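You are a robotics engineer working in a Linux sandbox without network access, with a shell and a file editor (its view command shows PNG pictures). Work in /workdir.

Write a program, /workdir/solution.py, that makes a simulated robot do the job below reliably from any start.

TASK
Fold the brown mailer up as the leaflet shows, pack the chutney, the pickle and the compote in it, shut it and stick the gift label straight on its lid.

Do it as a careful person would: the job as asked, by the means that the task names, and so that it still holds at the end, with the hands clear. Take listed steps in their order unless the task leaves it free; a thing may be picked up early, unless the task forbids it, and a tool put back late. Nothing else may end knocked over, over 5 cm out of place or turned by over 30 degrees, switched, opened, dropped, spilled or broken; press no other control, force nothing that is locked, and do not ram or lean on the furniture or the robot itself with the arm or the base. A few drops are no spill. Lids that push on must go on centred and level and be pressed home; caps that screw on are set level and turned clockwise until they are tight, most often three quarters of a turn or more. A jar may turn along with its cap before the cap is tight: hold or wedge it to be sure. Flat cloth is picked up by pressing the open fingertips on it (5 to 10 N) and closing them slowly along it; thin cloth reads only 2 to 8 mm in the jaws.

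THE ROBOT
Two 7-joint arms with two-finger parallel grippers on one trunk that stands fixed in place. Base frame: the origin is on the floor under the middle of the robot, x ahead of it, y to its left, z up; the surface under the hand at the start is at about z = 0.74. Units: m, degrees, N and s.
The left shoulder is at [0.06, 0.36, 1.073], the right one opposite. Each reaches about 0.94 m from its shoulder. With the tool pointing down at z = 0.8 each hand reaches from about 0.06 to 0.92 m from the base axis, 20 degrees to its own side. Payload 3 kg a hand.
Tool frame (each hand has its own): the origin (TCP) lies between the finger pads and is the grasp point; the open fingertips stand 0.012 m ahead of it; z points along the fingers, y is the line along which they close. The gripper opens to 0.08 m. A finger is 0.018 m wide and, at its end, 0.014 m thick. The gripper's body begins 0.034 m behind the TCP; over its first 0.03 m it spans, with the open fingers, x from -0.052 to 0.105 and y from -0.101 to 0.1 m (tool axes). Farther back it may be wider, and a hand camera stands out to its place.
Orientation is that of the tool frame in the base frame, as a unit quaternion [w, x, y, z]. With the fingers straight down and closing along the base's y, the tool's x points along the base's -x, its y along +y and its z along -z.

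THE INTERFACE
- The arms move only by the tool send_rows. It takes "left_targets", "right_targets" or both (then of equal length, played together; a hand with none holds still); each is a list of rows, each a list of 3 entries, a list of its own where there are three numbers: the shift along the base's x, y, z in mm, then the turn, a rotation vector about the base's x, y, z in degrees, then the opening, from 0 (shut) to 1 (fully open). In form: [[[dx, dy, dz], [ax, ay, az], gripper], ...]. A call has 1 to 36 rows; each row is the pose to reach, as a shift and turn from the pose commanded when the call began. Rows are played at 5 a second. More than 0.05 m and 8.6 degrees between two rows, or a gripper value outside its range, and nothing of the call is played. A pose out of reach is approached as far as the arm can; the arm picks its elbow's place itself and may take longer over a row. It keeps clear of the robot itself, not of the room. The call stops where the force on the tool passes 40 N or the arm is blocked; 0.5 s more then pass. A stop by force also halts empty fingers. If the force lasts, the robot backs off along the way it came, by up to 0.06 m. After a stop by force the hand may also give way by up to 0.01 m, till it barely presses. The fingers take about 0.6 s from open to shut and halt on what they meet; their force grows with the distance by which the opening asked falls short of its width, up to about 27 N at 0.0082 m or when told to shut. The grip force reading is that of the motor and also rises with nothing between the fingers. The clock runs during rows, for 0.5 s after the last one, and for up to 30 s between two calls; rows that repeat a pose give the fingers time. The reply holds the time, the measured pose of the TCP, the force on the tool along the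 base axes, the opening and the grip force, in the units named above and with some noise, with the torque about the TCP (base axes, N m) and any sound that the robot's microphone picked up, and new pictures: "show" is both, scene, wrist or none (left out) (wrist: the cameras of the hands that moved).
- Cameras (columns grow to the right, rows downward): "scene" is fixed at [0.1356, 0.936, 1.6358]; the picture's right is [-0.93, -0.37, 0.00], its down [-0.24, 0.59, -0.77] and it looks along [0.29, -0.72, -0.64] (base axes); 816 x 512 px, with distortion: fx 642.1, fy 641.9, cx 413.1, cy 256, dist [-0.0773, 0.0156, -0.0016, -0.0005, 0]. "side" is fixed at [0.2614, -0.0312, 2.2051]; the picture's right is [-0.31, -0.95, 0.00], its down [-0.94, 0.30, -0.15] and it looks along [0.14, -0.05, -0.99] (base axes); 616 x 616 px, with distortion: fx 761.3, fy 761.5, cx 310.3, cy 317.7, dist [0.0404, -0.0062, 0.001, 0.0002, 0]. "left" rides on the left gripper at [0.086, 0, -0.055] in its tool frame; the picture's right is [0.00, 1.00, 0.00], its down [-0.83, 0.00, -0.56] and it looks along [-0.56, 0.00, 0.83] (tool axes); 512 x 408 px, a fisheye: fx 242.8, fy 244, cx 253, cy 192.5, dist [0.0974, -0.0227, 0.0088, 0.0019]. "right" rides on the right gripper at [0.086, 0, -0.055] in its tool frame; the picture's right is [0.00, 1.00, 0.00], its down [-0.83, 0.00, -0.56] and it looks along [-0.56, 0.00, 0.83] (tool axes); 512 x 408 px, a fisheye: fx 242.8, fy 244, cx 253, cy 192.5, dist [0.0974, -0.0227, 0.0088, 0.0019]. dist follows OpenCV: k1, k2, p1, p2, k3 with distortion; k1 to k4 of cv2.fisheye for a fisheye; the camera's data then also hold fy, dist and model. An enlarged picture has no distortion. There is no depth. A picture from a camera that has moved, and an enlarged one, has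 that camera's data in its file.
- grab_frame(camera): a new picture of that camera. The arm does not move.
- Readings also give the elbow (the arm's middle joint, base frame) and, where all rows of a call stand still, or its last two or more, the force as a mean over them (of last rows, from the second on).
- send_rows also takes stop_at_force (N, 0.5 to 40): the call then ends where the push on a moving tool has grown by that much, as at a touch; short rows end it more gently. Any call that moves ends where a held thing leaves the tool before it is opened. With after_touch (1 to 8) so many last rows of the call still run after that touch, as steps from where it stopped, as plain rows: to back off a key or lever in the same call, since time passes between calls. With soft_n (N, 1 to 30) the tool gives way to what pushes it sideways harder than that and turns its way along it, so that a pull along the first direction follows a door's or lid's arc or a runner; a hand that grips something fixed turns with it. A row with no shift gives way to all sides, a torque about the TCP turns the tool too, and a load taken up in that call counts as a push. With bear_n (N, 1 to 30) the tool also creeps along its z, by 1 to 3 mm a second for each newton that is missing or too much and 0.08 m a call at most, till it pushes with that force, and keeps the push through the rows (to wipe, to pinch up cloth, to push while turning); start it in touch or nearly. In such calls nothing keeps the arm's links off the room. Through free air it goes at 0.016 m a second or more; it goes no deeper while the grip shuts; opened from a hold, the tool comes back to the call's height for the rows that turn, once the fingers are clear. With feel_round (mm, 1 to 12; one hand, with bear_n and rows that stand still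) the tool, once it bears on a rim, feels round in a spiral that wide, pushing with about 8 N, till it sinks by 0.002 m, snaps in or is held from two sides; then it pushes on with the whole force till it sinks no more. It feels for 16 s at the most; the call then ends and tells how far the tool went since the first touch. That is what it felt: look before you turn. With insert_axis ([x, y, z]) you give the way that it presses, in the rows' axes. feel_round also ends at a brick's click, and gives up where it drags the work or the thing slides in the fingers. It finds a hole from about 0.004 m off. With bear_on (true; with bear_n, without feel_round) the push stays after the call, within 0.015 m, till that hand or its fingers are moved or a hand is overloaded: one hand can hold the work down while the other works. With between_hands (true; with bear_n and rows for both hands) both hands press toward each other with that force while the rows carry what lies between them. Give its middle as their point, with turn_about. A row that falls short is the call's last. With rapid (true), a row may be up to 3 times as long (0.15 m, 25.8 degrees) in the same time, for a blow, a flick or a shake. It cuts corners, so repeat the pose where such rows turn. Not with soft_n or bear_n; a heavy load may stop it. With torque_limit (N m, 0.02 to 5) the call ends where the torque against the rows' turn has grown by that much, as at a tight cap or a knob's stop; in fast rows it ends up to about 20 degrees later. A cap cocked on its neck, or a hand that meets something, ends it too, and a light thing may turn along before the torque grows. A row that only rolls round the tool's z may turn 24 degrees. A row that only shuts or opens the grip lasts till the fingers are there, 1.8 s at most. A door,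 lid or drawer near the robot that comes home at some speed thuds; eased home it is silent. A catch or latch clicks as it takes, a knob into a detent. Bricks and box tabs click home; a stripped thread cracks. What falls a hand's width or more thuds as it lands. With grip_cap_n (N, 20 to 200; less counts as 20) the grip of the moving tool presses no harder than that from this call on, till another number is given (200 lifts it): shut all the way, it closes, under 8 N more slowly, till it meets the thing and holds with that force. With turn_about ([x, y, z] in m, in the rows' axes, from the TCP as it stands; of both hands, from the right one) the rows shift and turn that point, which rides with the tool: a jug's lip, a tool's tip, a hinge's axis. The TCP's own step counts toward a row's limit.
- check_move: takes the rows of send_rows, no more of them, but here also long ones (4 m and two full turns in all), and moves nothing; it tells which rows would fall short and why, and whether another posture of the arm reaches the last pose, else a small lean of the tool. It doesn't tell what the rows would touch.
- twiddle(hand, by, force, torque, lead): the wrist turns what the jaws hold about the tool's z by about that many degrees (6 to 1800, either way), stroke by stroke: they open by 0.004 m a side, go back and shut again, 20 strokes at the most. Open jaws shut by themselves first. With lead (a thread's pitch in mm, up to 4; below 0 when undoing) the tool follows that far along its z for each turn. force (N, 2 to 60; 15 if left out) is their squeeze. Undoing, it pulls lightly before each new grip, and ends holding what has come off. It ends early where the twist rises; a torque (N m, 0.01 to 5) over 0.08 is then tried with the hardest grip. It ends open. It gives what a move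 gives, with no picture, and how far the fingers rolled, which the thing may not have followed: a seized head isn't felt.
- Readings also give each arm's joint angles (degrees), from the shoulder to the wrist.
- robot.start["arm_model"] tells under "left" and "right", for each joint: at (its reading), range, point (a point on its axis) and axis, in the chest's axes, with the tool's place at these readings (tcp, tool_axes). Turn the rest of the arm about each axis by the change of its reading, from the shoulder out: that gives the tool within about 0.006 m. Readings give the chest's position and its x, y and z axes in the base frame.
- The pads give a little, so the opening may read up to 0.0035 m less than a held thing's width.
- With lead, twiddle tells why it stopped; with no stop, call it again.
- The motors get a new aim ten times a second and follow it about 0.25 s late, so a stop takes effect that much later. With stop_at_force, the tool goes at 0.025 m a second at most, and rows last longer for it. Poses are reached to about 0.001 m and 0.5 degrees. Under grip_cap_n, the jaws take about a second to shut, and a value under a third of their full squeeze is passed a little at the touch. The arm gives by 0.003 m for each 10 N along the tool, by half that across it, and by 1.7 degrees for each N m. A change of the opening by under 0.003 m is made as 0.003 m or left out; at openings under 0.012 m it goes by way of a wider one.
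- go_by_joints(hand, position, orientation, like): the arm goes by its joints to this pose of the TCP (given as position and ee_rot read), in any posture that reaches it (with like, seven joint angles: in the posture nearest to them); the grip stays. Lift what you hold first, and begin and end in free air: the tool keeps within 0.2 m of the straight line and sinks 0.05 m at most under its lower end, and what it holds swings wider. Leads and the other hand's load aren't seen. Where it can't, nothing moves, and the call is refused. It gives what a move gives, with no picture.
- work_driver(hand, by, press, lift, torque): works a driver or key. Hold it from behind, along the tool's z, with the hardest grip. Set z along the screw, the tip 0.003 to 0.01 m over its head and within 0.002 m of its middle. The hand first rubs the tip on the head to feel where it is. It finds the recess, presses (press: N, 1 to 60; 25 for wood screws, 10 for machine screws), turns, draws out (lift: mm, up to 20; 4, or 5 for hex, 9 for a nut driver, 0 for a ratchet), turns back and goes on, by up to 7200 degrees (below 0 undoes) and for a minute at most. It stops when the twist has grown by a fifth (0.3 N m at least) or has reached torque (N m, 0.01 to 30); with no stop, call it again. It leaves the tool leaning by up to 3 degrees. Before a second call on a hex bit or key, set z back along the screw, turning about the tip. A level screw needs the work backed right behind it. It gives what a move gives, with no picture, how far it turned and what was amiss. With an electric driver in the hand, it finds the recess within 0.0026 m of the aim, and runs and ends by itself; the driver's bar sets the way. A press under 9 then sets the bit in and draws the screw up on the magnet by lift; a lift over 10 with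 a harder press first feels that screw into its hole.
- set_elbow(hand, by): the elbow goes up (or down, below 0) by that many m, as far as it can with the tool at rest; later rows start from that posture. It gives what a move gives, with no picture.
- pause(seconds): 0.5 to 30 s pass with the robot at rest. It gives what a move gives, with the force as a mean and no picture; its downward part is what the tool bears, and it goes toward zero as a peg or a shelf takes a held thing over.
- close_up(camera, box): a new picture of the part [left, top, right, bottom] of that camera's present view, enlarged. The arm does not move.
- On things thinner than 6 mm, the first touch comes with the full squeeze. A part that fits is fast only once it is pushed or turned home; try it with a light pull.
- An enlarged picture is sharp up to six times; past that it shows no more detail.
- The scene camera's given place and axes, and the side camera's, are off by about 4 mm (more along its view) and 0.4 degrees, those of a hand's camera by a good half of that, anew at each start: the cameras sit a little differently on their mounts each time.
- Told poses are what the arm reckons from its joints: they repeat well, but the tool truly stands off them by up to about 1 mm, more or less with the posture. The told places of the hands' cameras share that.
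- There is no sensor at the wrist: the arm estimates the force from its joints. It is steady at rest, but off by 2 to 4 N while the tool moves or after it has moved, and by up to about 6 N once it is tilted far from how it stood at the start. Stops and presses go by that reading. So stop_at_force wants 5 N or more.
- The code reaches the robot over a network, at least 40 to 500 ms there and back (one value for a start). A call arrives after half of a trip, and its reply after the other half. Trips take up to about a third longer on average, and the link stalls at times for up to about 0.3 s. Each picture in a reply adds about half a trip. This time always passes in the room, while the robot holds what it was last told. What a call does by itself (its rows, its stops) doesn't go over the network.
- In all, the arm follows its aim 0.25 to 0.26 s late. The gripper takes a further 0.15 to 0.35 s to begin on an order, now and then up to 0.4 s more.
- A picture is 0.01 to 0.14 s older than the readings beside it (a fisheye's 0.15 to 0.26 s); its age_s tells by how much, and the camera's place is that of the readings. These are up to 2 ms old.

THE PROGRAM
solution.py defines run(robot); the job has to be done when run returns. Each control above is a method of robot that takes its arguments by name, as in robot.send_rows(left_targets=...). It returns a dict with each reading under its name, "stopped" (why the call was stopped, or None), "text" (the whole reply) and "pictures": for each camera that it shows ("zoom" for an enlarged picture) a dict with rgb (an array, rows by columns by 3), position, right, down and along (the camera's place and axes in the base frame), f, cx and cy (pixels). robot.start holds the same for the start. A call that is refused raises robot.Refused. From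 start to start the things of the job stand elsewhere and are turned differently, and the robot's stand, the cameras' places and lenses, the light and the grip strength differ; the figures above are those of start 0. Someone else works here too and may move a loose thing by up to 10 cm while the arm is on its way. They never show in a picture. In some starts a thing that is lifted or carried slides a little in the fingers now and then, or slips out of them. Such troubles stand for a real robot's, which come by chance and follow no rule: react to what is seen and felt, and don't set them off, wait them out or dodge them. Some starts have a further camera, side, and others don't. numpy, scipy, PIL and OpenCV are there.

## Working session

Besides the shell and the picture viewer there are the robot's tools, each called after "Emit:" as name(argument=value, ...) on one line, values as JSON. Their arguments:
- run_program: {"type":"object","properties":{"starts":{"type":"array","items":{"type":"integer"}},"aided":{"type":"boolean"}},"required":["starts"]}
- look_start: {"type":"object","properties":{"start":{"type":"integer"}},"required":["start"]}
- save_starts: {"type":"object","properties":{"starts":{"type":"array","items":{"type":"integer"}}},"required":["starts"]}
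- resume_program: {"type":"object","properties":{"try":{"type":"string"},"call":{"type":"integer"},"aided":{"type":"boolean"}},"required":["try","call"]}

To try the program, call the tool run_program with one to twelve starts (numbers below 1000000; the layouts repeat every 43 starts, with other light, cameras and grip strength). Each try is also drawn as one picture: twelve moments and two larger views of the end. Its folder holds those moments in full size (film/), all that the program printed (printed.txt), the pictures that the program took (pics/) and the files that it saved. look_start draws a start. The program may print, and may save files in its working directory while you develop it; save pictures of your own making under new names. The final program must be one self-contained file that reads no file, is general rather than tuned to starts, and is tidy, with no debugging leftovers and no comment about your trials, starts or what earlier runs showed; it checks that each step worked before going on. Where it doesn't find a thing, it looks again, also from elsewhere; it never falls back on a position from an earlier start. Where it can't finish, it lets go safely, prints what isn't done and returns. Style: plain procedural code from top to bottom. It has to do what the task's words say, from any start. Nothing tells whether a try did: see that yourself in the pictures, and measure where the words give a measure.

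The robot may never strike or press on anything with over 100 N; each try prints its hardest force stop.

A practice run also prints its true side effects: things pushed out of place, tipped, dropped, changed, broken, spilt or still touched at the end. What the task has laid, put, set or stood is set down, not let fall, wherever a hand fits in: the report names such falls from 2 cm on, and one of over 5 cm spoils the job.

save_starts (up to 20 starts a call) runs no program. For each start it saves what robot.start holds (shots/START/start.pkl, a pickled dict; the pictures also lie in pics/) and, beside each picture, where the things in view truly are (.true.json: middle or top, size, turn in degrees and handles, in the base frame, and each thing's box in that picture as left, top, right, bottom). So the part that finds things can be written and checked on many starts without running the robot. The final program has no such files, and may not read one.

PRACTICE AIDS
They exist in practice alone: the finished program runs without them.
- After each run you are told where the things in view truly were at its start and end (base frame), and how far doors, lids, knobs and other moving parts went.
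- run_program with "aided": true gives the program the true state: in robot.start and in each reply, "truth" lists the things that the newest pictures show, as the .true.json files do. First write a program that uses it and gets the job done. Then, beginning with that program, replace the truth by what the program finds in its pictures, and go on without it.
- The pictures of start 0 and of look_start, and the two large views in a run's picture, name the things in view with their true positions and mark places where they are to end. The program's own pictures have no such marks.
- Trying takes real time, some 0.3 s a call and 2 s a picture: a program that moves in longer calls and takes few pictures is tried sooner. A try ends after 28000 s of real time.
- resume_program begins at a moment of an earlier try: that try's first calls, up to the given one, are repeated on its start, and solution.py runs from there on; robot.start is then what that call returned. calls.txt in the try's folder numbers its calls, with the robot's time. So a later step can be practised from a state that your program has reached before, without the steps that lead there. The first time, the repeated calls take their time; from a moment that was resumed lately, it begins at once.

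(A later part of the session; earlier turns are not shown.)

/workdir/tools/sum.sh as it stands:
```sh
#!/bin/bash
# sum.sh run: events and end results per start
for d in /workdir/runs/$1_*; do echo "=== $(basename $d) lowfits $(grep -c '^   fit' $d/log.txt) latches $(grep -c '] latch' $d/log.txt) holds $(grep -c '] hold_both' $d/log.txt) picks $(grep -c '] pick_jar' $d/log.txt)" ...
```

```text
truly, at the end (base frame, m): gift label middle [0.47, -0.003, 0.81], turned -90.0 degrees; brown mailer lid middle [0.47, 0.014, 0.808], turned to 91.5 degrees (shut 90.0, open 0.0); brown mailer back wall middle [0.535, 0.014, 0.776], turned to 90.6 degrees (shut 90.0, open 0.0); brown mailer left wall top middle [0.469, 0.119, 0.811], turned to 86.0 degrees (shut 90.0, open 0.0); brown mailer right wall top middle [0.469, -0.091, 0.811], turned to 86.6 degrees (shut 90.0, open 0.0); brown mailer right lid wing middle [0.47, -0.077, 0.783], turned to 103.2 degrees (shut 90.0, open 0.0); brown mailer left lid wing middle [0.47, 0.109, 0.782], turned to 94.3 degrees (shut 90.0, open 0.0); brown mailer tuck flap middle [0.406, 0.014, 0.775], turned to 88.1 degrees (shut 90.0, open 0.0); brown mailer front wall middle [0.402, 0.014, 0.776], turned to 89.4 degrees (shut 90.0, open 0.0); brown mailer left inner wall middle [0.469, 0.115, 0.777], turned to 93.4 degrees (shut 90.0, open 0.0); brown mailer right inner wall middle [0.469, -0.088, 0.777], turned to 92.8 degrees (shut 90.0, open 0.0); brown mailer left outer wall middle [0.469, 0.122, 0.776], turned to 89.6 degrees (shut 90.0, open 0.0); brown mailer right outer wall middle [0.469, -0.095, 0.776], turned to 89.6 degrees (shut 90.0, open 0.0); brown mailer left front ear middle [0.432, 0.119, 0.775], turned to 89.6 degrees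 (shut 90.0, open 0.0); brown mailer right front ear middle [0.432, -0.091, 0.775], turned to 89.6 degrees (shut 90.0, open 0.0); label feeder middle [0.508, -0.491, 0.777], turned -71.0 degrees
truly, parts that move: brown mailer right outer wall turns from 90 (shut) to 0 (open) degrees: 0 at the start, 0 to 90.4 on the way, 89.6 at the end; brown mailer right wall top turns from 90 (shut) to 0 (open) degrees: 0 at the start, -0.2 to 89.4 on the way, 86.6 at the end; brown mailer right back ear turns from 90 (shut) to 0 (open) degrees: 0 at the start, 0 to 172 on the way, 89.6 at the end; brown mailer right inner wall turns from 90 (shut) to 0 (open) degrees: 0 at the start, 0 to 139.2 on the way, 92.8 at the end; brown mailer right front ear turns from 90 (shut) to 0 (open) degrees: -0 at the start, -0 to 172 on the way, 89.6 at the end; brown mailer back wall turns from 90 (shut) to 0 (open) degrees: -0 at the start, -0 to 91.5 on the way, 90.6 at the end; brown mailer front wall turns from 90 (shut) to 0 (open) degrees: 0 at the start, 0 to 90.3 on the way, 89.4 at the end; brown mailer right lid wing turns from 90 (shut) to 0 (open) degrees: 0 at the start, -5.7 to 172 on the way, 103.2 at the end
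DONE

start 266: the program ran to its end; ended at 828 s after 503 calls; force stops 1, the hardest at 40 N; side effects: none; picture: runs/126_start266/film.png
truly, at the start (base frame, m): brown mailer middle [0.527, -0.015, 0.741], turned -96.0 degrees; chutney middle [0.416, 0.233, 0.762], turned -170.0 degrees; brown mailer inside top [0.531, -0.016, 0.743], turned -96.0 degrees; pickle middle [0.799, 0.279, 0.762], turned 112.0 degrees; compote middle [0.631, 0.278, 0.762], turned 39.0 degrees; gift label middle [0.663, -0.291, 0.815], turned -122.0 degrees; brown mailer right wall top middle [0.507, -0.195, 0.741], turned to 0.0 degrees (shut 90.0, open 0.0); brown mailer right outer wall middle [0.511, -0.157, 0.741], turned to 0.0 degrees (shut 90.0, open 0.0); brown mailer right inner wall middle [0.503, -0.232, 0.741], turned to 0.0 degrees (shut 90.0, open 0.0); brown mailer right back ear middle [0.611, -0.16, 0.741], turned to 0.0 degrees (shut 90.0, open 0.0); brown mailer right front ear middle [0.413, -0.138, 0.741], turned to -0.0 degrees (shut 90.0, open 0.0); brown mailer left inner wall middle [0.552, 0.202, 0.741], turned to 0.0 degrees (shut 90.0, open 0.0); brown mailer left wall top middle [0.547, 0.165, 0.741], turned to 0.0 degrees (shut 90.0, open 0.0); label feeder middle [0.685, -0.305, 0.777], turned -122.0 degrees; brown mailer back wall middle [0.628, -0.026, 0.741], turned to -0.0 degrees (shut 90.0, open 0.0); brown mailer right lid wing middle [0.714, -0.16, 0.741], turned to 0.0 degrees (shut 90.0, open 0.0)
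truly, at the end (base frame, m): brown mailer middle [0.461, 0.019, 0.741], turned -86.0 degrees; gift label middle [0.463, 0.0, 0.81], turned -86.0 degrees; brown mailer lid middle [0.462, 0.019, 0.808], turned to 91.5 degrees (shut 90.0, open 0.0); brown mailer back wall middle [0.527, 0.023, 0.776], turned to 90.6 degrees (shut 90.0, open 0.0); brown mailer right wall top middle [0.468, -0.086, 0.811], turned to 88.3 degrees (shut 90.0, open 0.0); brown mailer left wall top middle [0.455, 0.124, 0.811], turned to 86.4 degrees (shut 90.0, open 0.0); brown mailer right lid wing middle [0.468, -0.075, 0.782], turned to 94.8 degrees (shut 90.0, open 0.0); brown mailer left lid wing middle [0.456, 0.114, 0.782], turned to 93.7 degrees (shut 90.0, open 0.0); brown mailer tuck flap middle [0.398, 0.015, 0.775], turned to 88.1 degrees (shut 90.0, open 0.0); brown mailer front wall middle [0.395, 0.015, 0.776], turned to 89.4 degrees (shut 90.0, open 0.0); brown mailer right inner wall middle [0.467, -0.082, 0.777], turned to 91.1 degrees (shut 90.0, open 0.0); brown mailer left inner wall middle [0.455, 0.12, 0.777], turned to 93.0 degrees (shut 90.0, open 0.0); brown mailer right outer wall middle [0.468, -0.089, 0.776], turned to 89.6 degrees (shut 90.0, open 0.0); brown mailer left outer wall middle [0.455, 0.128, 0.776], turned to 89.6 degrees (shut 90.0, open 0.0); brown mailer right front ear middle [0.431, -0.088, 0.775], turned to 89.6 degrees (shut 90.0, open 0.0); brown mailer left front ear middle [0.418, 0.122, 0.775], turned to 89.6 degrees (shut 90.0, open 0.0)
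truly, parts that move: brown mailer right wall top turns from 90 (shut) to 0 (open) degrees: 0 at the start, -0.3 to 89.6 on the way, 88.3 at the end; brown mailer right outer wall turns from 90 (shut) to 0 (open) degrees: 0 at the start, -0.1 to 90.4 on the way, 89.6 at the end; brown mailer right inner wall turns from 90 (shut) to 0 (open) degrees: 0 at the start, 0 to 141 on the way, 91.1 at the end; brown mailer right back ear turns from 90 (shut) to 0 (open) degrees: 0 at the start, 0 to 172 on the way, 89.6 at the end; brown mailer right front ear turns from 90 (shut) to 0 (open) degrees: -0 at the start, -0 to 172 on the way, 89.6 at the end; brown mailer left inner wall turns from 90 (shut) to 0 (open) degrees: 0 at the start, 0 to 140.1 on the way, 93 at the end; brown mailer left wall top turns from 90 (shut) to 0 (open) degrees: 0 at the start, -0.3 to 89.6 on the way, 86.4 at the end; brown mailer back wall turns from 90 (shut) to 0 (open) degrees: -0 at the start, -0 to 92 on the way, 90.6 at the end
DONE

start 275: the program ran to its end; ended at 865 s after 514 calls; force stops 1, the hardest at 40 N; side effects: none; picture: runs/126_start275/film.png
truly, at the start (base frame, m): brown mailer middle [0.394, 0.037, 0.741], turned -83.0 degrees; chutney middle [0.452, 0.383, 0.762], turned -177.0 degrees; brown mailer inside top [0.398, 0.037, 0.743], turned -83.0 degrees; pickle middle [0.338, 0.344, 0.762], turned 4.0 degrees; compote middle [0.619, 0.35, 0.762], turned 72.0 degrees; gift label middle [0.649, -0.197, 0.815], turned -56.0 degrees; brown mailer right lid wing middle [0.609, -0.06, 0.741], turned to 0.0 degrees (shut 90.0, open 0.0); brown mailer lid middle [0.593, 0.062, 0.741], turned to -0.0 degrees (shut 90.0, open 0.0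); brown mailer tuck flap middle [0.688, 0.074, 0.741], turned to -0.0 degrees (shut 90.0, open 0.0); label feeder middle [0.67, -0.183, 0.777], turned -56.0 degrees; brown mailer right back ear middle [0.51, -0.085, 0.741], turned to 0.0 degrees (shut 90.0, open 0.0); brown mailer back wall middle [0.494, 0.05, 0.741], turned to -0.0 degrees (shut 90.0, open 0.0); brown mailer left lid wing middle [0.579, 0.184, 0.741], turned to 0.0 degrees (shut 90.0, open 0.0); brown mailer right outer wall middle [0.412, -0.105, 0.741], turned to 0.0 degrees (shut 90.0, open 0.0); brown mailer right wall top middle [0.417, -0.143, 0.741], turned to 0.0 degrees (shut 90.0, open 0.0); leaflet middle [0.915, 0.01, 0.873], turned -92.0 degrees
truly, at the end (base frame, m): gift label middle [0.458, 0.006, 0.81], turned -92.0 degrees; brown mailer lid middle [0.456, 0.027, 0.808], turned to 91.4 degrees (shut 90.0, open 0.0); brown mailer back wall middle [0.521, 0.026, 0.776], turned to 90.6 degrees (shut 90.0, open 0.0); brown mailer right wall top middle [0.452, -0.078, 0.811], turned to 85.6 degrees (shut 90.0, open 0.0); brown mailer left wall top middle [0.457, 0.133, 0.811], turned to 86.9 degrees (shut 90.0, open 0.0); brown mailer left lid wing middle [0.458, 0.123, 0.782], turned to 92.6 degrees (shut 90.0, open 0.0); brown mailer right lid wing middle [0.453, -0.07, 0.782], turned to 89.2 degrees (shut 90.0, open 0.0); brown mailer tuck flap middle [0.391, 0.029, 0.775], turned to 88.2 degrees (shut 90.0, open 0.0); brown mailer front wall middle [0.388, 0.029, 0.776], turned to 89.4 degrees (shut 90.0, open 0.0); brown mailer right inner wall middle [0.452, -0.074, 0.777], turned to 93.8 degrees (shut 90.0, open 0.0); brown mailer left inner wall middle [0.457, 0.129, 0.777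], turned to 92.5 degrees (shut 90.0, open 0.0); brown mailer right outer wall middle [0.452, -0.081, 0.776], turned to 89.6 degrees (shut 90.0, open 0.0); brown mailer left outer wall middle [0.457, 0.136, 0.776], turned to 89.6 degrees (shut 90.0, open 0.0); brown mailer right front ear middle [0.415, -0.077, 0.775], turned to 89.6 degrees (shut 90.0, open 0.0); brown mailer left front ear middle [0.421, 0.133, 0.775], turned to 89.6 degrees (shut 90.0, open 0.0); label feeder middle [0.67, -0.183, 0.777], turned -56.0 degrees
truly, parts that move: brown mailer right lid wing turns from 90 (shut) to 0 (open) degrees: 0 at the start, -5.8 to 172 on the way, 89.2 at the end; brown mailer lid turns from 90 (shut) to 0 (open) degrees: -0 at the start, -1 to 91.5 on the way, 91.4 at the end; brown mailer tuck flap turns from 90 (shut) to 0 (open) degrees: -0 at the start, -0.2 to 116.8 on the way, 88.2 at the end; brown mailer right back ear turns from 90 (shut) to 0 (open) degrees: 0 at the start, 0 to 172 on the way, 89.6 at the end; brown mailer back wall turns from 90 (shut) to 0 (open) degrees: -0 at the start, -0 to 91.7 on the way, 90.6 at the end; brown mailer left lid wing turns from 90 (shut) to 0 (open) degrees: 0 at the start, -2.8 to 172 on the way, 92.6 at the end; brown mailer right outer wall turns from 90 (shut) to 0 (open) degrees: 0 at the start, 0 to 90.4 on the way, 89.6 at the end; brown mailer right wall top turns from 90 (shut) to 0 (open) degrees: 0 at the start, -0.4 to 88.9 on the way, 85.6 at the end
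DONE

start 278: the program ran to its end; ended at 851 s after 528 calls; force stops 2, the hardest at 40 N; side effects: none; picture: runs/126_start278/film.png
truly, at the start (base frame, m): brown mailer middle [0.396, 0.033, 0.741], turned -91.0 degrees; chutney middle [0.334, 0.341, 0.762], turned 143.0 degrees; brown mailer inside top [0.4, 0.033, 0.743], turned -91.0 degrees; pickle middle [0.546, 0.314, 0.762], turned -163.0 degrees; compote middle [0.637, 0.379, 0.762], turned -118.0 degrees; gift label middle [0.5, -0.28, 0.815], turned -82.0 degrees; brown mailer right lid wing middle [0.596, -0.092, 0.741], turned to 0.0 degrees (shut 90.0, open 0.0); brown mailer tuck flap middle [0.692, 0.03, 0.741], turned to -0.0 degrees (shut 90.0, open 0.0); brown mailer lid middle [0.596, 0.031, 0.741], turned to 0.0 degrees (shut 90.0, open 0.0); label feeder middle [0.526, -0.276, 0.777], turned -82.0 degrees; brown mailer left inner wall middle [0.398, 0.251, 0.741], turned to 0.0 degrees (shut 90.0, open 0.0); brown mailer right back ear middle [0.494, -0.103, 0.741], turned to 0.0 degrees (shut 90.0, open 0.0); brown mailer left wall top middle [0.398, 0.214, 0.741], turned to 0.0 degrees (shut 90.0, open 0.0); brown mailer back wall middle [0.497, 0.032, 0.741], turned to -0.0 degrees (shut 90.0, open 0.0); brown mailer left back ear middle [0.497, 0.167, 0.741], turned to 0.0 degrees (shut 90.0, open 0.0); brown mailer left outer wall middle [0.398, 0.176, 0.741], turned to 0.0 degrees (shut 90.0, open 0.0)
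truly, at the end (base frame, m): gift label middle [0.463, 0.004, 0.81], turned -90.0 degrees; brown mailer lid middle [0.462, 0.026, 0.808], turned to 91.5 degrees (shut 90.0, open 0.0); brown mailer back wall middle [0.527, 0.026, 0.776], turned to 90.6 degrees (shut 90.0, open 0.0); brown mailer right wall top middle [0.462, -0.079, 0.811], turned to 84.9 degrees (shut 90.0, open 0.0); brown mailer left wall top middle [0.461, 0.131, 0.811], turned to 86.7 degrees (shut 90.0, open 0.0); brown mailer right lid wing middle [0.462, -0.069, 0.782], turned to 94.4 degrees (shut 90.0, open 0.0); brown mailer left lid wing middle [0.462, 0.122, 0.782], turned to 92.2 degrees (shut 90.0, open 0.0); brown mailer tuck flap middle [0.398, 0.026, 0.775], turned to 88.1 degrees (shut 90.0, open 0.0); brown mailer front wall middle [0.394, 0.026, 0.776], turned to 89.4 degrees (shut 90.0, open 0.0); brown mailer right inner wall middle [0.461, -0.075, 0.777], turned to 94.4 degrees (shut 90.0, open 0.0); brown mailer left inner wall middle [0.461, 0.128, 0.777], turned to 92.7 degrees (shut 90.0, open 0.0); brown mailer right outer wall middle [0.462, -0.082, 0.776], turned to 89.6 degrees (shut 90.0, open 0.0); brown mailer left outer wall middle [0.461, 0.135, 0.776], turned to 89.6 degrees (shut 90.0, open 0.0); brown mailer right front ear middle [0.425, -0.079, 0.775], turned to 89.6 degrees (shut 90.0, open 0.0); brown mailer left front ear middle [0.424, 0.131, 0.775], turned to 89.6 degrees (shut 90.0, open 0.0); label feeder middle [0.525, -0.276, 0.777], turned -82.0 degrees
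truly, parts that move: brown mailer right lid wing turns from 90 (shut) to 0 (open) degrees: 0 at the start, -6.9 to 172 on the way, 94.4 at the end; brown mailer tuck flap turns from 90 (shut) to 0 (open) degrees: -0 at the start, -0 to 117.8 on the way, 88.1 at the end; brown mailer lid turns from 90 (shut) to 0 (open) degrees: 0 at the start, -1.3 to 91.5 on the way, 91.5 at the end; brown mailer left inner wall turns from 90 (shut) to 0 (open) degrees: 0 at the start, 0 to 139.9 on the way, 92.7 at the end; brown mailer right back ear turns from 90 (shut) to 0 (open) degrees: 0 at the start, 0 to 172 on the way, 89.6 at the end; brown mailer left wall top turns from 90 (shut) to 0 (open) degrees: 0 at the start, -0.4 to 90.4 on the way, 86.7 at the end; brown mailer back wall turns from 90 (shut) to 0 (open) degrees: -0 at the start, -0 to 91.9 on the way, 90.6 at the end; brown mailer left back ear turns from 90 (shut) to 0 (open) degrees: 0 at the start, 0 to 172 on the way, 89.6 at the end
DONE

start 281: the program ran to its end; ended at 856 s after 510 calls; force stops 0; side effects: none; picture: runs/126_start281/film.png
truly, at the start (base frame, m): brown mailer middle [0.462, -0.092, 0.741], turned -101.0 degrees; chutney middle [0.485, 0.23, 0.762], turned -102.0 degrees; brown mailer inside top [0.466, -0.092, 0.743], turned -101.0 degrees; pickle middle [0.677, 0.186, 0.762], turned 172.0 degrees; compote middle [0.386, 0.281, 0.762], turned -58.0 degrees; gift label middle [0.693, -0.358, 0.815], turned -122.0 degrees; brown mailer back wall middle [0.561, -0.111, 0.741], turned to -0.0 degrees (shut 90.0, open 0.0); brown mailer right back ear middle [0.534, -0.243, 0.741], turned to 0.0 degrees (shut 90.0, open 0.0); brown mailer lid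 middle [0.659, -0.129, 0.741], turned to -0.0 degrees (shut 90.0, open 0.0); brown mailer right lid wing middle [0.637, -0.25, 0.741], turned to 0.0 degrees (shut 90.0, open 0.0); brown mailer right outer wall middle [0.435, -0.232, 0.741], turned to 0.0 degrees (shut 90.0, open 0.0); brown mailer right wall top middle [0.428, -0.269, 0.741], turned to 0.0 degrees (shut 90.0, open 0.0); brown mailer left inner wall middle [0.502, 0.123, 0.741], turned to 0.0 degrees (shut 90.0, open 0.0); brown mailer tuck flap middle [0.753, -0.147, 0.741], turned to -0.0 degrees (shut 90.0, open 0.0); brown mailer left back ear middle [0.585, 0.022, 0.741], turned to 0.0 degrees (shut 90.0, open 0.0); brown mailer left lid wing middle [0.683, -0.008, 0.741], turned to 0.0 degrees (shut 90.0, open 0.0)
truly, at the end (base frame, m): gift label middle [0.459, -0.006, 0.81], turned -88.0 degrees; brown mailer lid middle [0.455, 0.015, 0.808], turned to 91.5 degrees (shut 90.0, open 0.0); brown mailer back wall middle [0.52, 0.018, 0.776], turned to 90.5 degrees (shut 90.0, open 0.0); brown mailer left wall top middle [0.45, 0.12, 0.811], turned to 86.3 degrees (shut 90.0, open 0.0); brown mailer right wall top middle [0.459, -0.09, 0.811], turned to 88.6 degrees (shut 90.0, open 0.0); brown mailer left lid wing middle [0.451, 0.11, 0.782], turned to 93.7 degrees (shut 90.0, open 0.0); brown mailer right lid wing middle [0.459, -0.08, 0.782], turned to 94.9 degrees (shut 90.0, open 0.0); brown mailer tuck flap middle [0.391, 0.012, 0.775], turned to 88.1 degrees (shut 90.0, open 0.0); brown mailer front wall middle [0.387, 0.012, 0.776], turned to 89.4 degrees (shut 90.0, open 0.0); brown mailer left inner wall middle [0.45, 0.116, 0.777], turned to 93.1 degrees (shut 90.0, open 0.0);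 brown mailer right inner wall middle [0.459, -0.087, 0.777], turned to 90.8 degrees (shut 90.0, open 0.0); brown mailer left outer wall middle [0.449, 0.123, 0.776], turned to 89.6 degrees (shut 90.0, open 0.0); brown mailer right outer wall middle [0.459, -0.094, 0.776], turned to 89.6 degrees (shut 90.0, open 0.0); brown mailer left front ear middle [0.413, 0.118, 0.775], turned to 89.6 degrees (shut 90.0, open 0.0); brown mailer right front ear middle [0.422, -0.092, 0.775], turned to 89.6 degrees (shut 90.0, open 0.0); label feeder middle [0.715, -0.372, 0.777], turned -122.0 degrees
truly, parts that move: brown mailer back wall turns from 90 (shut) to 0 (open) degrees: -0 at the start, -0 to 92 on the way, 90.5 at the end; brown mailer right back ear turns from 90 (shut) to 0 (open) degrees: 0 at the start, 0 to 172 on the way, 89.6 at the end; brown mailer lid turns from 90 (shut) to 0 (open) degrees: -0 at the start, -1.3 to 91.5 on the way, 91.5 at the end; brown mailer right lid wing turns from 90 (shut) to 0 (open) degrees: 0 at the start, -0.8 to 172 on the way, 94.9 at the end; brown mailer right outer wall turns from 90 (shut) to 0 (open) degrees: 0 at the start, 0 to 90.4 on the way, 89.6 at the end; brown mailer right wall top turns from 90 (shut) to 0 (open) degrees: 0 at the start, -0.2 to 89.8 on the way, 88.6 at the end; brown mailer left inner wall turns from 90 (shut) to 0 (open) degrees: 0 at the start, 0 to 140.5 on the way, 93.1 at the end; brown mailer tuck flap turns from 90 (shut) to 0 (open) degrees: -0 at the start, -0 to 117 on the way, 88.1 at the end
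DONE

start 283: the program ran to its end; ended at 975 s after 534 calls; force stops 0; side effects: none; picture: runs/126_start283/film.png
truly, at the start (base frame, m): brown mailer middle [0.44, -0.019, 0.741], turned -121.0 degrees; chutney middle [0.509, 0.255, 0.762], turned -123.0 degrees; brown mailer inside top [0.443, -0.021, 0.743], turned -121.0 degrees; pickle middle [0.701, 0.192, 0.762], turned 170.0 degrees; compote middle [0.409, 0.283, 0.762], turned -3.0 degrees; gift label middle [0.558, -0.47, 0.815], turned -71.0 degrees; brown mailer left inner wall middle [0.552, 0.168, 0.741], turned to 0.0 degrees (shut 90.0, open 0.0); brown mailer left wall top middle [0.533, 0.136, 0.741], turned to 0.0 degrees (shut 90.0, open 0.0); brown mailer left outer wall middle [0.514, 0.103, 0.741], turned to 0.0 degrees (shut 90.0, open 0.0); brown mailer right lid wing middle [0.549, -0.228, 0.741], turned to 0.0 degrees (shut 90.0, open 0.0); brown mailer lid middle [0.612, -0.122, 0.741], turned to -0.0 degrees (shut 90.0, open 0.0); brown mailer tuck flap middle [0.694, -0.172, 0.741], turned to -0.0 degrees (shut 90.0, open 0.0); brown mailer left back ear middle [0.595, 0.045, 0.741], turned to 0.0 degrees (shut 90.0, open 0.0); brown mailer left front ear middle [0.424, 0.148, 0.741], turned to -0.0 degrees (shut 90.0, open 0.0); brown mailer back wall middle [0.527, -0.071, 0.741], turned to -0.0 degrees (shut 90.0, open 0.0); brown mailer right back ear middle [0.456, -0.186, 0.741], turned to 0.0 degrees (shut 90.0, open 0.0)
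truly, at the end (base frame, m): gift label middle [0.462, 0.009, 0.81], turned -89.0 degrees; brown mailer lid middle [0.461, 0.029, 0.808], turned to 91.5 degrees (shut 90.0, open 0.0); brown mailer back wall middle [0.527, 0.03, 0.776], turned to 90.6 degrees (shut 90.0, open 0.0); brown mailer right wall top middle [0.461, -0.076, 0.811], turned to 87.7 degrees (shut 90.0, open 0.0); brown mailer left wall top middle [0.46, 0.134, 0.811], turned to 86.9 degrees (shut 90.0, open 0.0); brown mailer right lid wing middle [0.462, -0.067, 0.782], turned to 91.1 degrees (shut 90.0, open 0.0); brown mailer left lid wing middle [0.46, 0.124, 0.782], turned to 94.6 degrees (shut 90.0, open 0.0); brown mailer tuck flap middle [0.397, 0.029, 0.775], turned to 88.1 degrees (shut 90.0, open 0.0); brown mailer front wall middle [0.394, 0.029, 0.776], turned to 89.4 degrees (shut 90.0, open 0.0); brown mailer right inner wall middle [0.461, -0.072, 0.777], turned to 91.7 degrees (shut 90.0, open 0.0); brown mailer left inner wall middle [0.46, 0.131, 0.777], turned to 92.5 degrees (shut 90.0, open 0.0); brown mailer right outer wall middle [0.461, -0.079, 0.776], turned to 89.6 degrees (shut 90.0, open 0.0); brown mailer left outer wall middle [0.459, 0.138, 0.776], turned to 89.6 degrees (shut 90.0, open 0.0); brown mailer right front ear middle [0.425, -0.076, 0.775], turned to 89.6 degrees (shut 90.0, open 0.0); brown mailer left front ear middle [0.423, 0.134, 0.775], turned to 89.6 degrees (shut 90.0, open 0.0); label feeder middle [0.582, -0.462, 0.777], turned -71.0 degrees
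truly, parts that move: brown mailer left inner wall turns from 90 (shut) to 0 (open) degrees: 0 at the start, 0 to 141.2 on the way, 92.5 at the end; brown mailer left wall top turns from 90 (shut) to 0 (open) degrees: 0 at the start, -0.3 to 89.2 on the way, 86.9 at the end; brown mailer left outer wall turns from 90 (shut) to 0 (open) degrees: 0 at the start, -0.1 to 90.4 on the way, 89.6 at the end; brown mailer right lid wing turns from 90 (shut) to 0 (open) degrees: 0 at the start, -6.1 to 172 on the way, 91.1 at the end; brown mailer lid turns from 90 (shut) to 0 (open) degrees: -0 at the start, -1.1 to 91.5 on the way, 91.5 at the end; brown mailer tuck flap turns from 90 (shut) to 0 (open) degrees: -0 at the start, -0.5 to 116.5 on the way, 88.1 at the end; brown mailer left back ear turns from 90 (shut) to 0 (open) degrees: 0 at the start, 0 to 172 on the way, 89.6 at the end; brown mailer left front ear turns from 90 (shut) to 0 (open) degrees: -0 at the start, -0 to 172 on the way, 89.6 at the end
DONE

start 298: the program ran to its end; ended at 854 s after 547 calls; force stops 2, the hardest at 40 N; side effects: none; picture: runs/126_start298/film.png
truly, at the start (base frame, m): brown mailer middle [0.464, -0.079, 0.741], turned -70.0 degrees; chutney middle [0.343, 0.246, 0.762], turned -74.0 degrees; brown mailer inside top [0.467, -0.077, 0.743], turned -70.0 degrees; pickle middle [0.569, 0.244, 0.762], turned -76.0 degrees; compote middle [0.428, 0.229, 0.762], turned -105.0 degrees; gift label middle [0.516, -0.438, 0.815], turned -111.0 degrees; brown mailer right outer wall middle [0.512, -0.213, 0.741], turned to 0.0 degrees (shut 90.0, open 0.0); brown mailer right wall top middle [0.525, -0.249, 0.741], turned to 0.0 degrees (shut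 90.0, open 0.0); brown mailer right back ear middle [0.603, -0.172, 0.741], turned to 0.0 degrees (shut 90.0, open 0.0); brown mailer right inner wall middle [0.538, -0.284, 0.741], turned to 0.0 degrees (shut 90.0, open 0.0); brown mailer right front ear middle [0.416, -0.24, 0.741], turned to -0.0 degrees (shut 90.0, open 0.0); brown mailer back wall middle [0.559, -0.044, 0.741], turned to -0.0 degrees (shut 90.0, open 0.0); brown mailer right lid wing middle [0.695, -0.126, 0.741], turned to 0.0 degrees (shut 90.0, open 0.0); brown mailer front wall middle [0.369, -0.113, 0.741], turned to 0.0 degrees (shut 90.0, open 0.0); label feeder middle [0.541, -0.447, 0.777], turned -111.0 degrees; brown mailer left lid wing middle [0.611, 0.106, 0.741], turned to 0.0 degrees (shut 90.0, open 0.0)
truly, at the end (base frame, m): gift label middle [0.47, 0.006, 0.81], turned -90.0 degrees; brown mailer lid middle [0.467, 0.028, 0.808], turned to 91.5 degrees (shut 90.0, open 0.0); brown mailer back wall middle [0.532, 0.029, 0.776], turned to 90.6 degrees (shut 90.0, open 0.0); brown mailer right wall top middle [0.467, -0.077, 0.811], turned to 85.1 degrees (shut 90.0, open 0.0); brown mailer left wall top middle [0.465, 0.134, 0.811], turned to 87.8 degrees (shut 90.0, open 0.0); brown mailer right lid wing middle [0.468, -0.064, 0.783], turned to 100.8 degrees (shut 90.0, open 0.0); brown mailer left lid wing middle [0.466, 0.124, 0.782], turned to 93.5 degrees (shut 90.0, open 0.0); brown mailer tuck flap middle [0.402, 0.028, 0.775], turned to 88.1 degrees (shut 90.0, open 0.0); brown mailer front wall middle [0.399, 0.028, 0.776], turned to 89.4 degrees (shut 90.0, open 0.0); brown mailer right inner wall middle [0.467, -0.073, 0.777], turned to 94.3 degrees (shut 90.0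, open 0.0); brown mailer left inner wall middle [0.465, 0.13, 0.777], turned to 91.6 degrees (shut 90.0, open 0.0); brown mailer right outer wall middle [0.467, -0.08, 0.776], turned to 89.6 degrees (shut 90.0, open 0.0); brown mailer left outer wall middle [0.465, 0.137, 0.776], turned to 89.6 degrees (shut 90.0, open 0.0); brown mailer right front ear middle [0.43, -0.077, 0.775], turned to 89.6 degrees (shut 90.0, open 0.0); brown mailer left front ear middle [0.428, 0.133, 0.775], turned to 89.6 degrees (shut 90.0, open 0.0); label feeder middle [0.541, -0.447, 0.777], turned -111.0 degrees
truly, parts that move: brown mailer right outer wall turns from 90 (shut) to 0 (open) degrees: 0 at the start, 0 to 90.4 on the way, 89.6 at the end; brown mailer right wall top turns from 90 (shut) to 0 (open) degrees: 0 at the start, -0.2 to 88 on the way, 85.1 at the end; brown mailer right back ear turns from 90 (shut) to 0 (open) degrees: 0 at the start, 0 to 172 on the way, 89.6 at the end; brown mailer right inner wall turns from 90 (shut) to 0 (open) degrees: 0 at the start, 0 to 139.7 on the way, 94.3 at the end; brown mailer right front ear turns from 90 (shut) to 0 (open) degrees: -0 at the start, -0 to 172 on the way, 89.6 at the end; brown mailer back wall turns from 90 (shut) to 0 (open) degrees: -0 at the start, -0 to 91.9 on the way, 90.6 at the end; brown mailer right lid wing turns from 90 (shut) to 0 (open) degrees: 0 at the start, -7.4 to 172 on the way, 100.8 at the end; brown mailer front wall turns from 90 (shut) to 0 (open) degrees: 0 at the start, 0 to 90.9 on the way, 89.4 at the end
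DONE
```

```bash
cd /workdir; tools/sum.sh 126
```

```text
=== 126_start258 lowfits 0 latches 2 holds 1 picks 6
 STOP 429 row 6 (left): LEFT  STOP 431 row 3 (left): LEFT  -> lower_lid | 
 chut[29. 2. 25.] pick[-24. 54. 25.] comp[-24. -33. 25.]  gift[ 4. -22. 70.]t2 yaw-0 z[68. 72.]
=== 126_start259 lowfits 13 latches 2 holds 1 picks 6
 STOP 460 row 13 (left): LEFT  -> bend_tuck_flap True 
 chut[31. 1. 25.] pick[-25. 53. 25.] comp[-24. -33. 25.]  gift[ 2. -20. 70.]t2 yaw-0 z[68. 72.]
=== 126_start261 lowfits 0 latches 2 holds 1 picks 6
 STOP 34 row 1 (left): at 40 N   -> pick_jar compote  STOP 115 row 2 (left): at 40 N   -> bend_flap left  STOP 333 row 5 (left): at 40 N   -> roll_in right 
 chut[25. -1. 25.] pick[-26. 52. 25.] comp[-25. -35. 25.]  gift[ 3. -18. 70.]t2 yaw-1 z[68. 72.]
=== 126_start262 lowfits 10 latches 2 holds 1 picks 6

 chut[25. 1. 25.] pick[-27. 55. 25.] comp[-24. -32. 25.]  gift[ 2. -18. 70.]t2 yaw0 z[68. 72.]
=== 126_start263 lowfits 14 latches 2 holds 1 picks 5
 STOP 46 row 5 (left): LEFT  -> carry_jar chutney  STOP 374 row 8 (left): LEFT  -> jars_in_box 0  raise RuntimeError(f'the {name} could not be picked up') RuntimeError: the chutney could not be picked up  -> end | 
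 chut[-20. 140. 26.]t90 pick[164. 460. 22.] comp[148. 370. 22.] 
=== 126_start265 lowfits 13 latches 2 holds 1 picks 6
 STOP 326 row 7 (right): LEFT  -> observe ['right']  STOP 456 row 13 (left): LEFT  -> bend_tuck_flap True 
 chut[26. -0. 25.] pick[-26. 53. 25.] comp[-24. -34. 25.]  gift[ 1. -17. 70.]t2 yaw0 z[68. 72.]
=== 126_start266 lowfits 2 latches 2 holds 1 picks 6
 STOP 305 row 6 (left): at 40 N   -> observe ['right'] 
 chut[31. 0. 25.] pick[-26. 53. 25.] comp[-26. -34. 25.]  gift[ 0. -19. 70.]t2 yaw0 z[68. 72.]
=== 126_start275 lowfits 4 latches 2 holds 1 picks 6
 STOP 307 row 5 (left): at 40 N   -> observe ['right'] 
 chut[29. 0. 25.] pick[-24. 53. 25.] comp[-25. -33. 25.]  gift[ 4. -21. 70.]t2 yaw-1 z[68. 72.]
=== 126_start278 lowfits 2 latches 2 holds 1 picks 6
 STOP 266 row 16 (left): at 40 N   -> observe ['left']  SHORT 301 right hand row 7 (row 7: the arm would meet the other arm; short by 0.004 m and 0.0 degrees)  -> raise_side_wall right  SHORT 303 right hand row 1 (row 1: the arm would meet the other arm; short by 0.013 m and 0.0 degrees)  -> observe ['right']  STOP 315 row 5 (left): at 40 N   -> observe ['right']  STOP 375 row 1 (left): LEFT  -> pick_jar pickle 
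 chut[24. -2. 25.] pick[-26. 54. 25.] comp[-24. -33. 25.]  gift[ 2. -22. 70.]t2 yaw0 z[68. 72.]
=== 126_start281 lowfits 4 latches 2 holds 1 picks 6
 STOP 428 row 2 (left): LEFT  -> release_wing right 
 chut[32. 1. 25.] pick[-23. 54. 25.] comp[-23. -32. 25.]  gift[ 4. -21. 70.]t2 yaw-1 z[68. 72.]
=== 126_start283 lowfits 2 latches 2 holds 1 picks 6

 chut[28. -1. 25.] pick[-25. 52. 25.] comp[-25. -34. 25.]  gift[ 1. -20. 70.]t2 yaw0 z[68. 72.]
=== 126_start298 lowfits 15 latches 2 holds 1 picks 6
 STOP 333 row 4 (left): at 40 N   -> roll_in right  STOP 336 row 2 (left): at 40 N   -> observe ['right']  STOP 463 row 13 (left): LEFT  -> bend_tuck_flap True 
 chut[32. 1. 25.] pick[-27. 52. 25.] comp[-25. -34. 25.]  gift[ 4. -22. 70.]t2 yaw-1 z[68. 72.]
```

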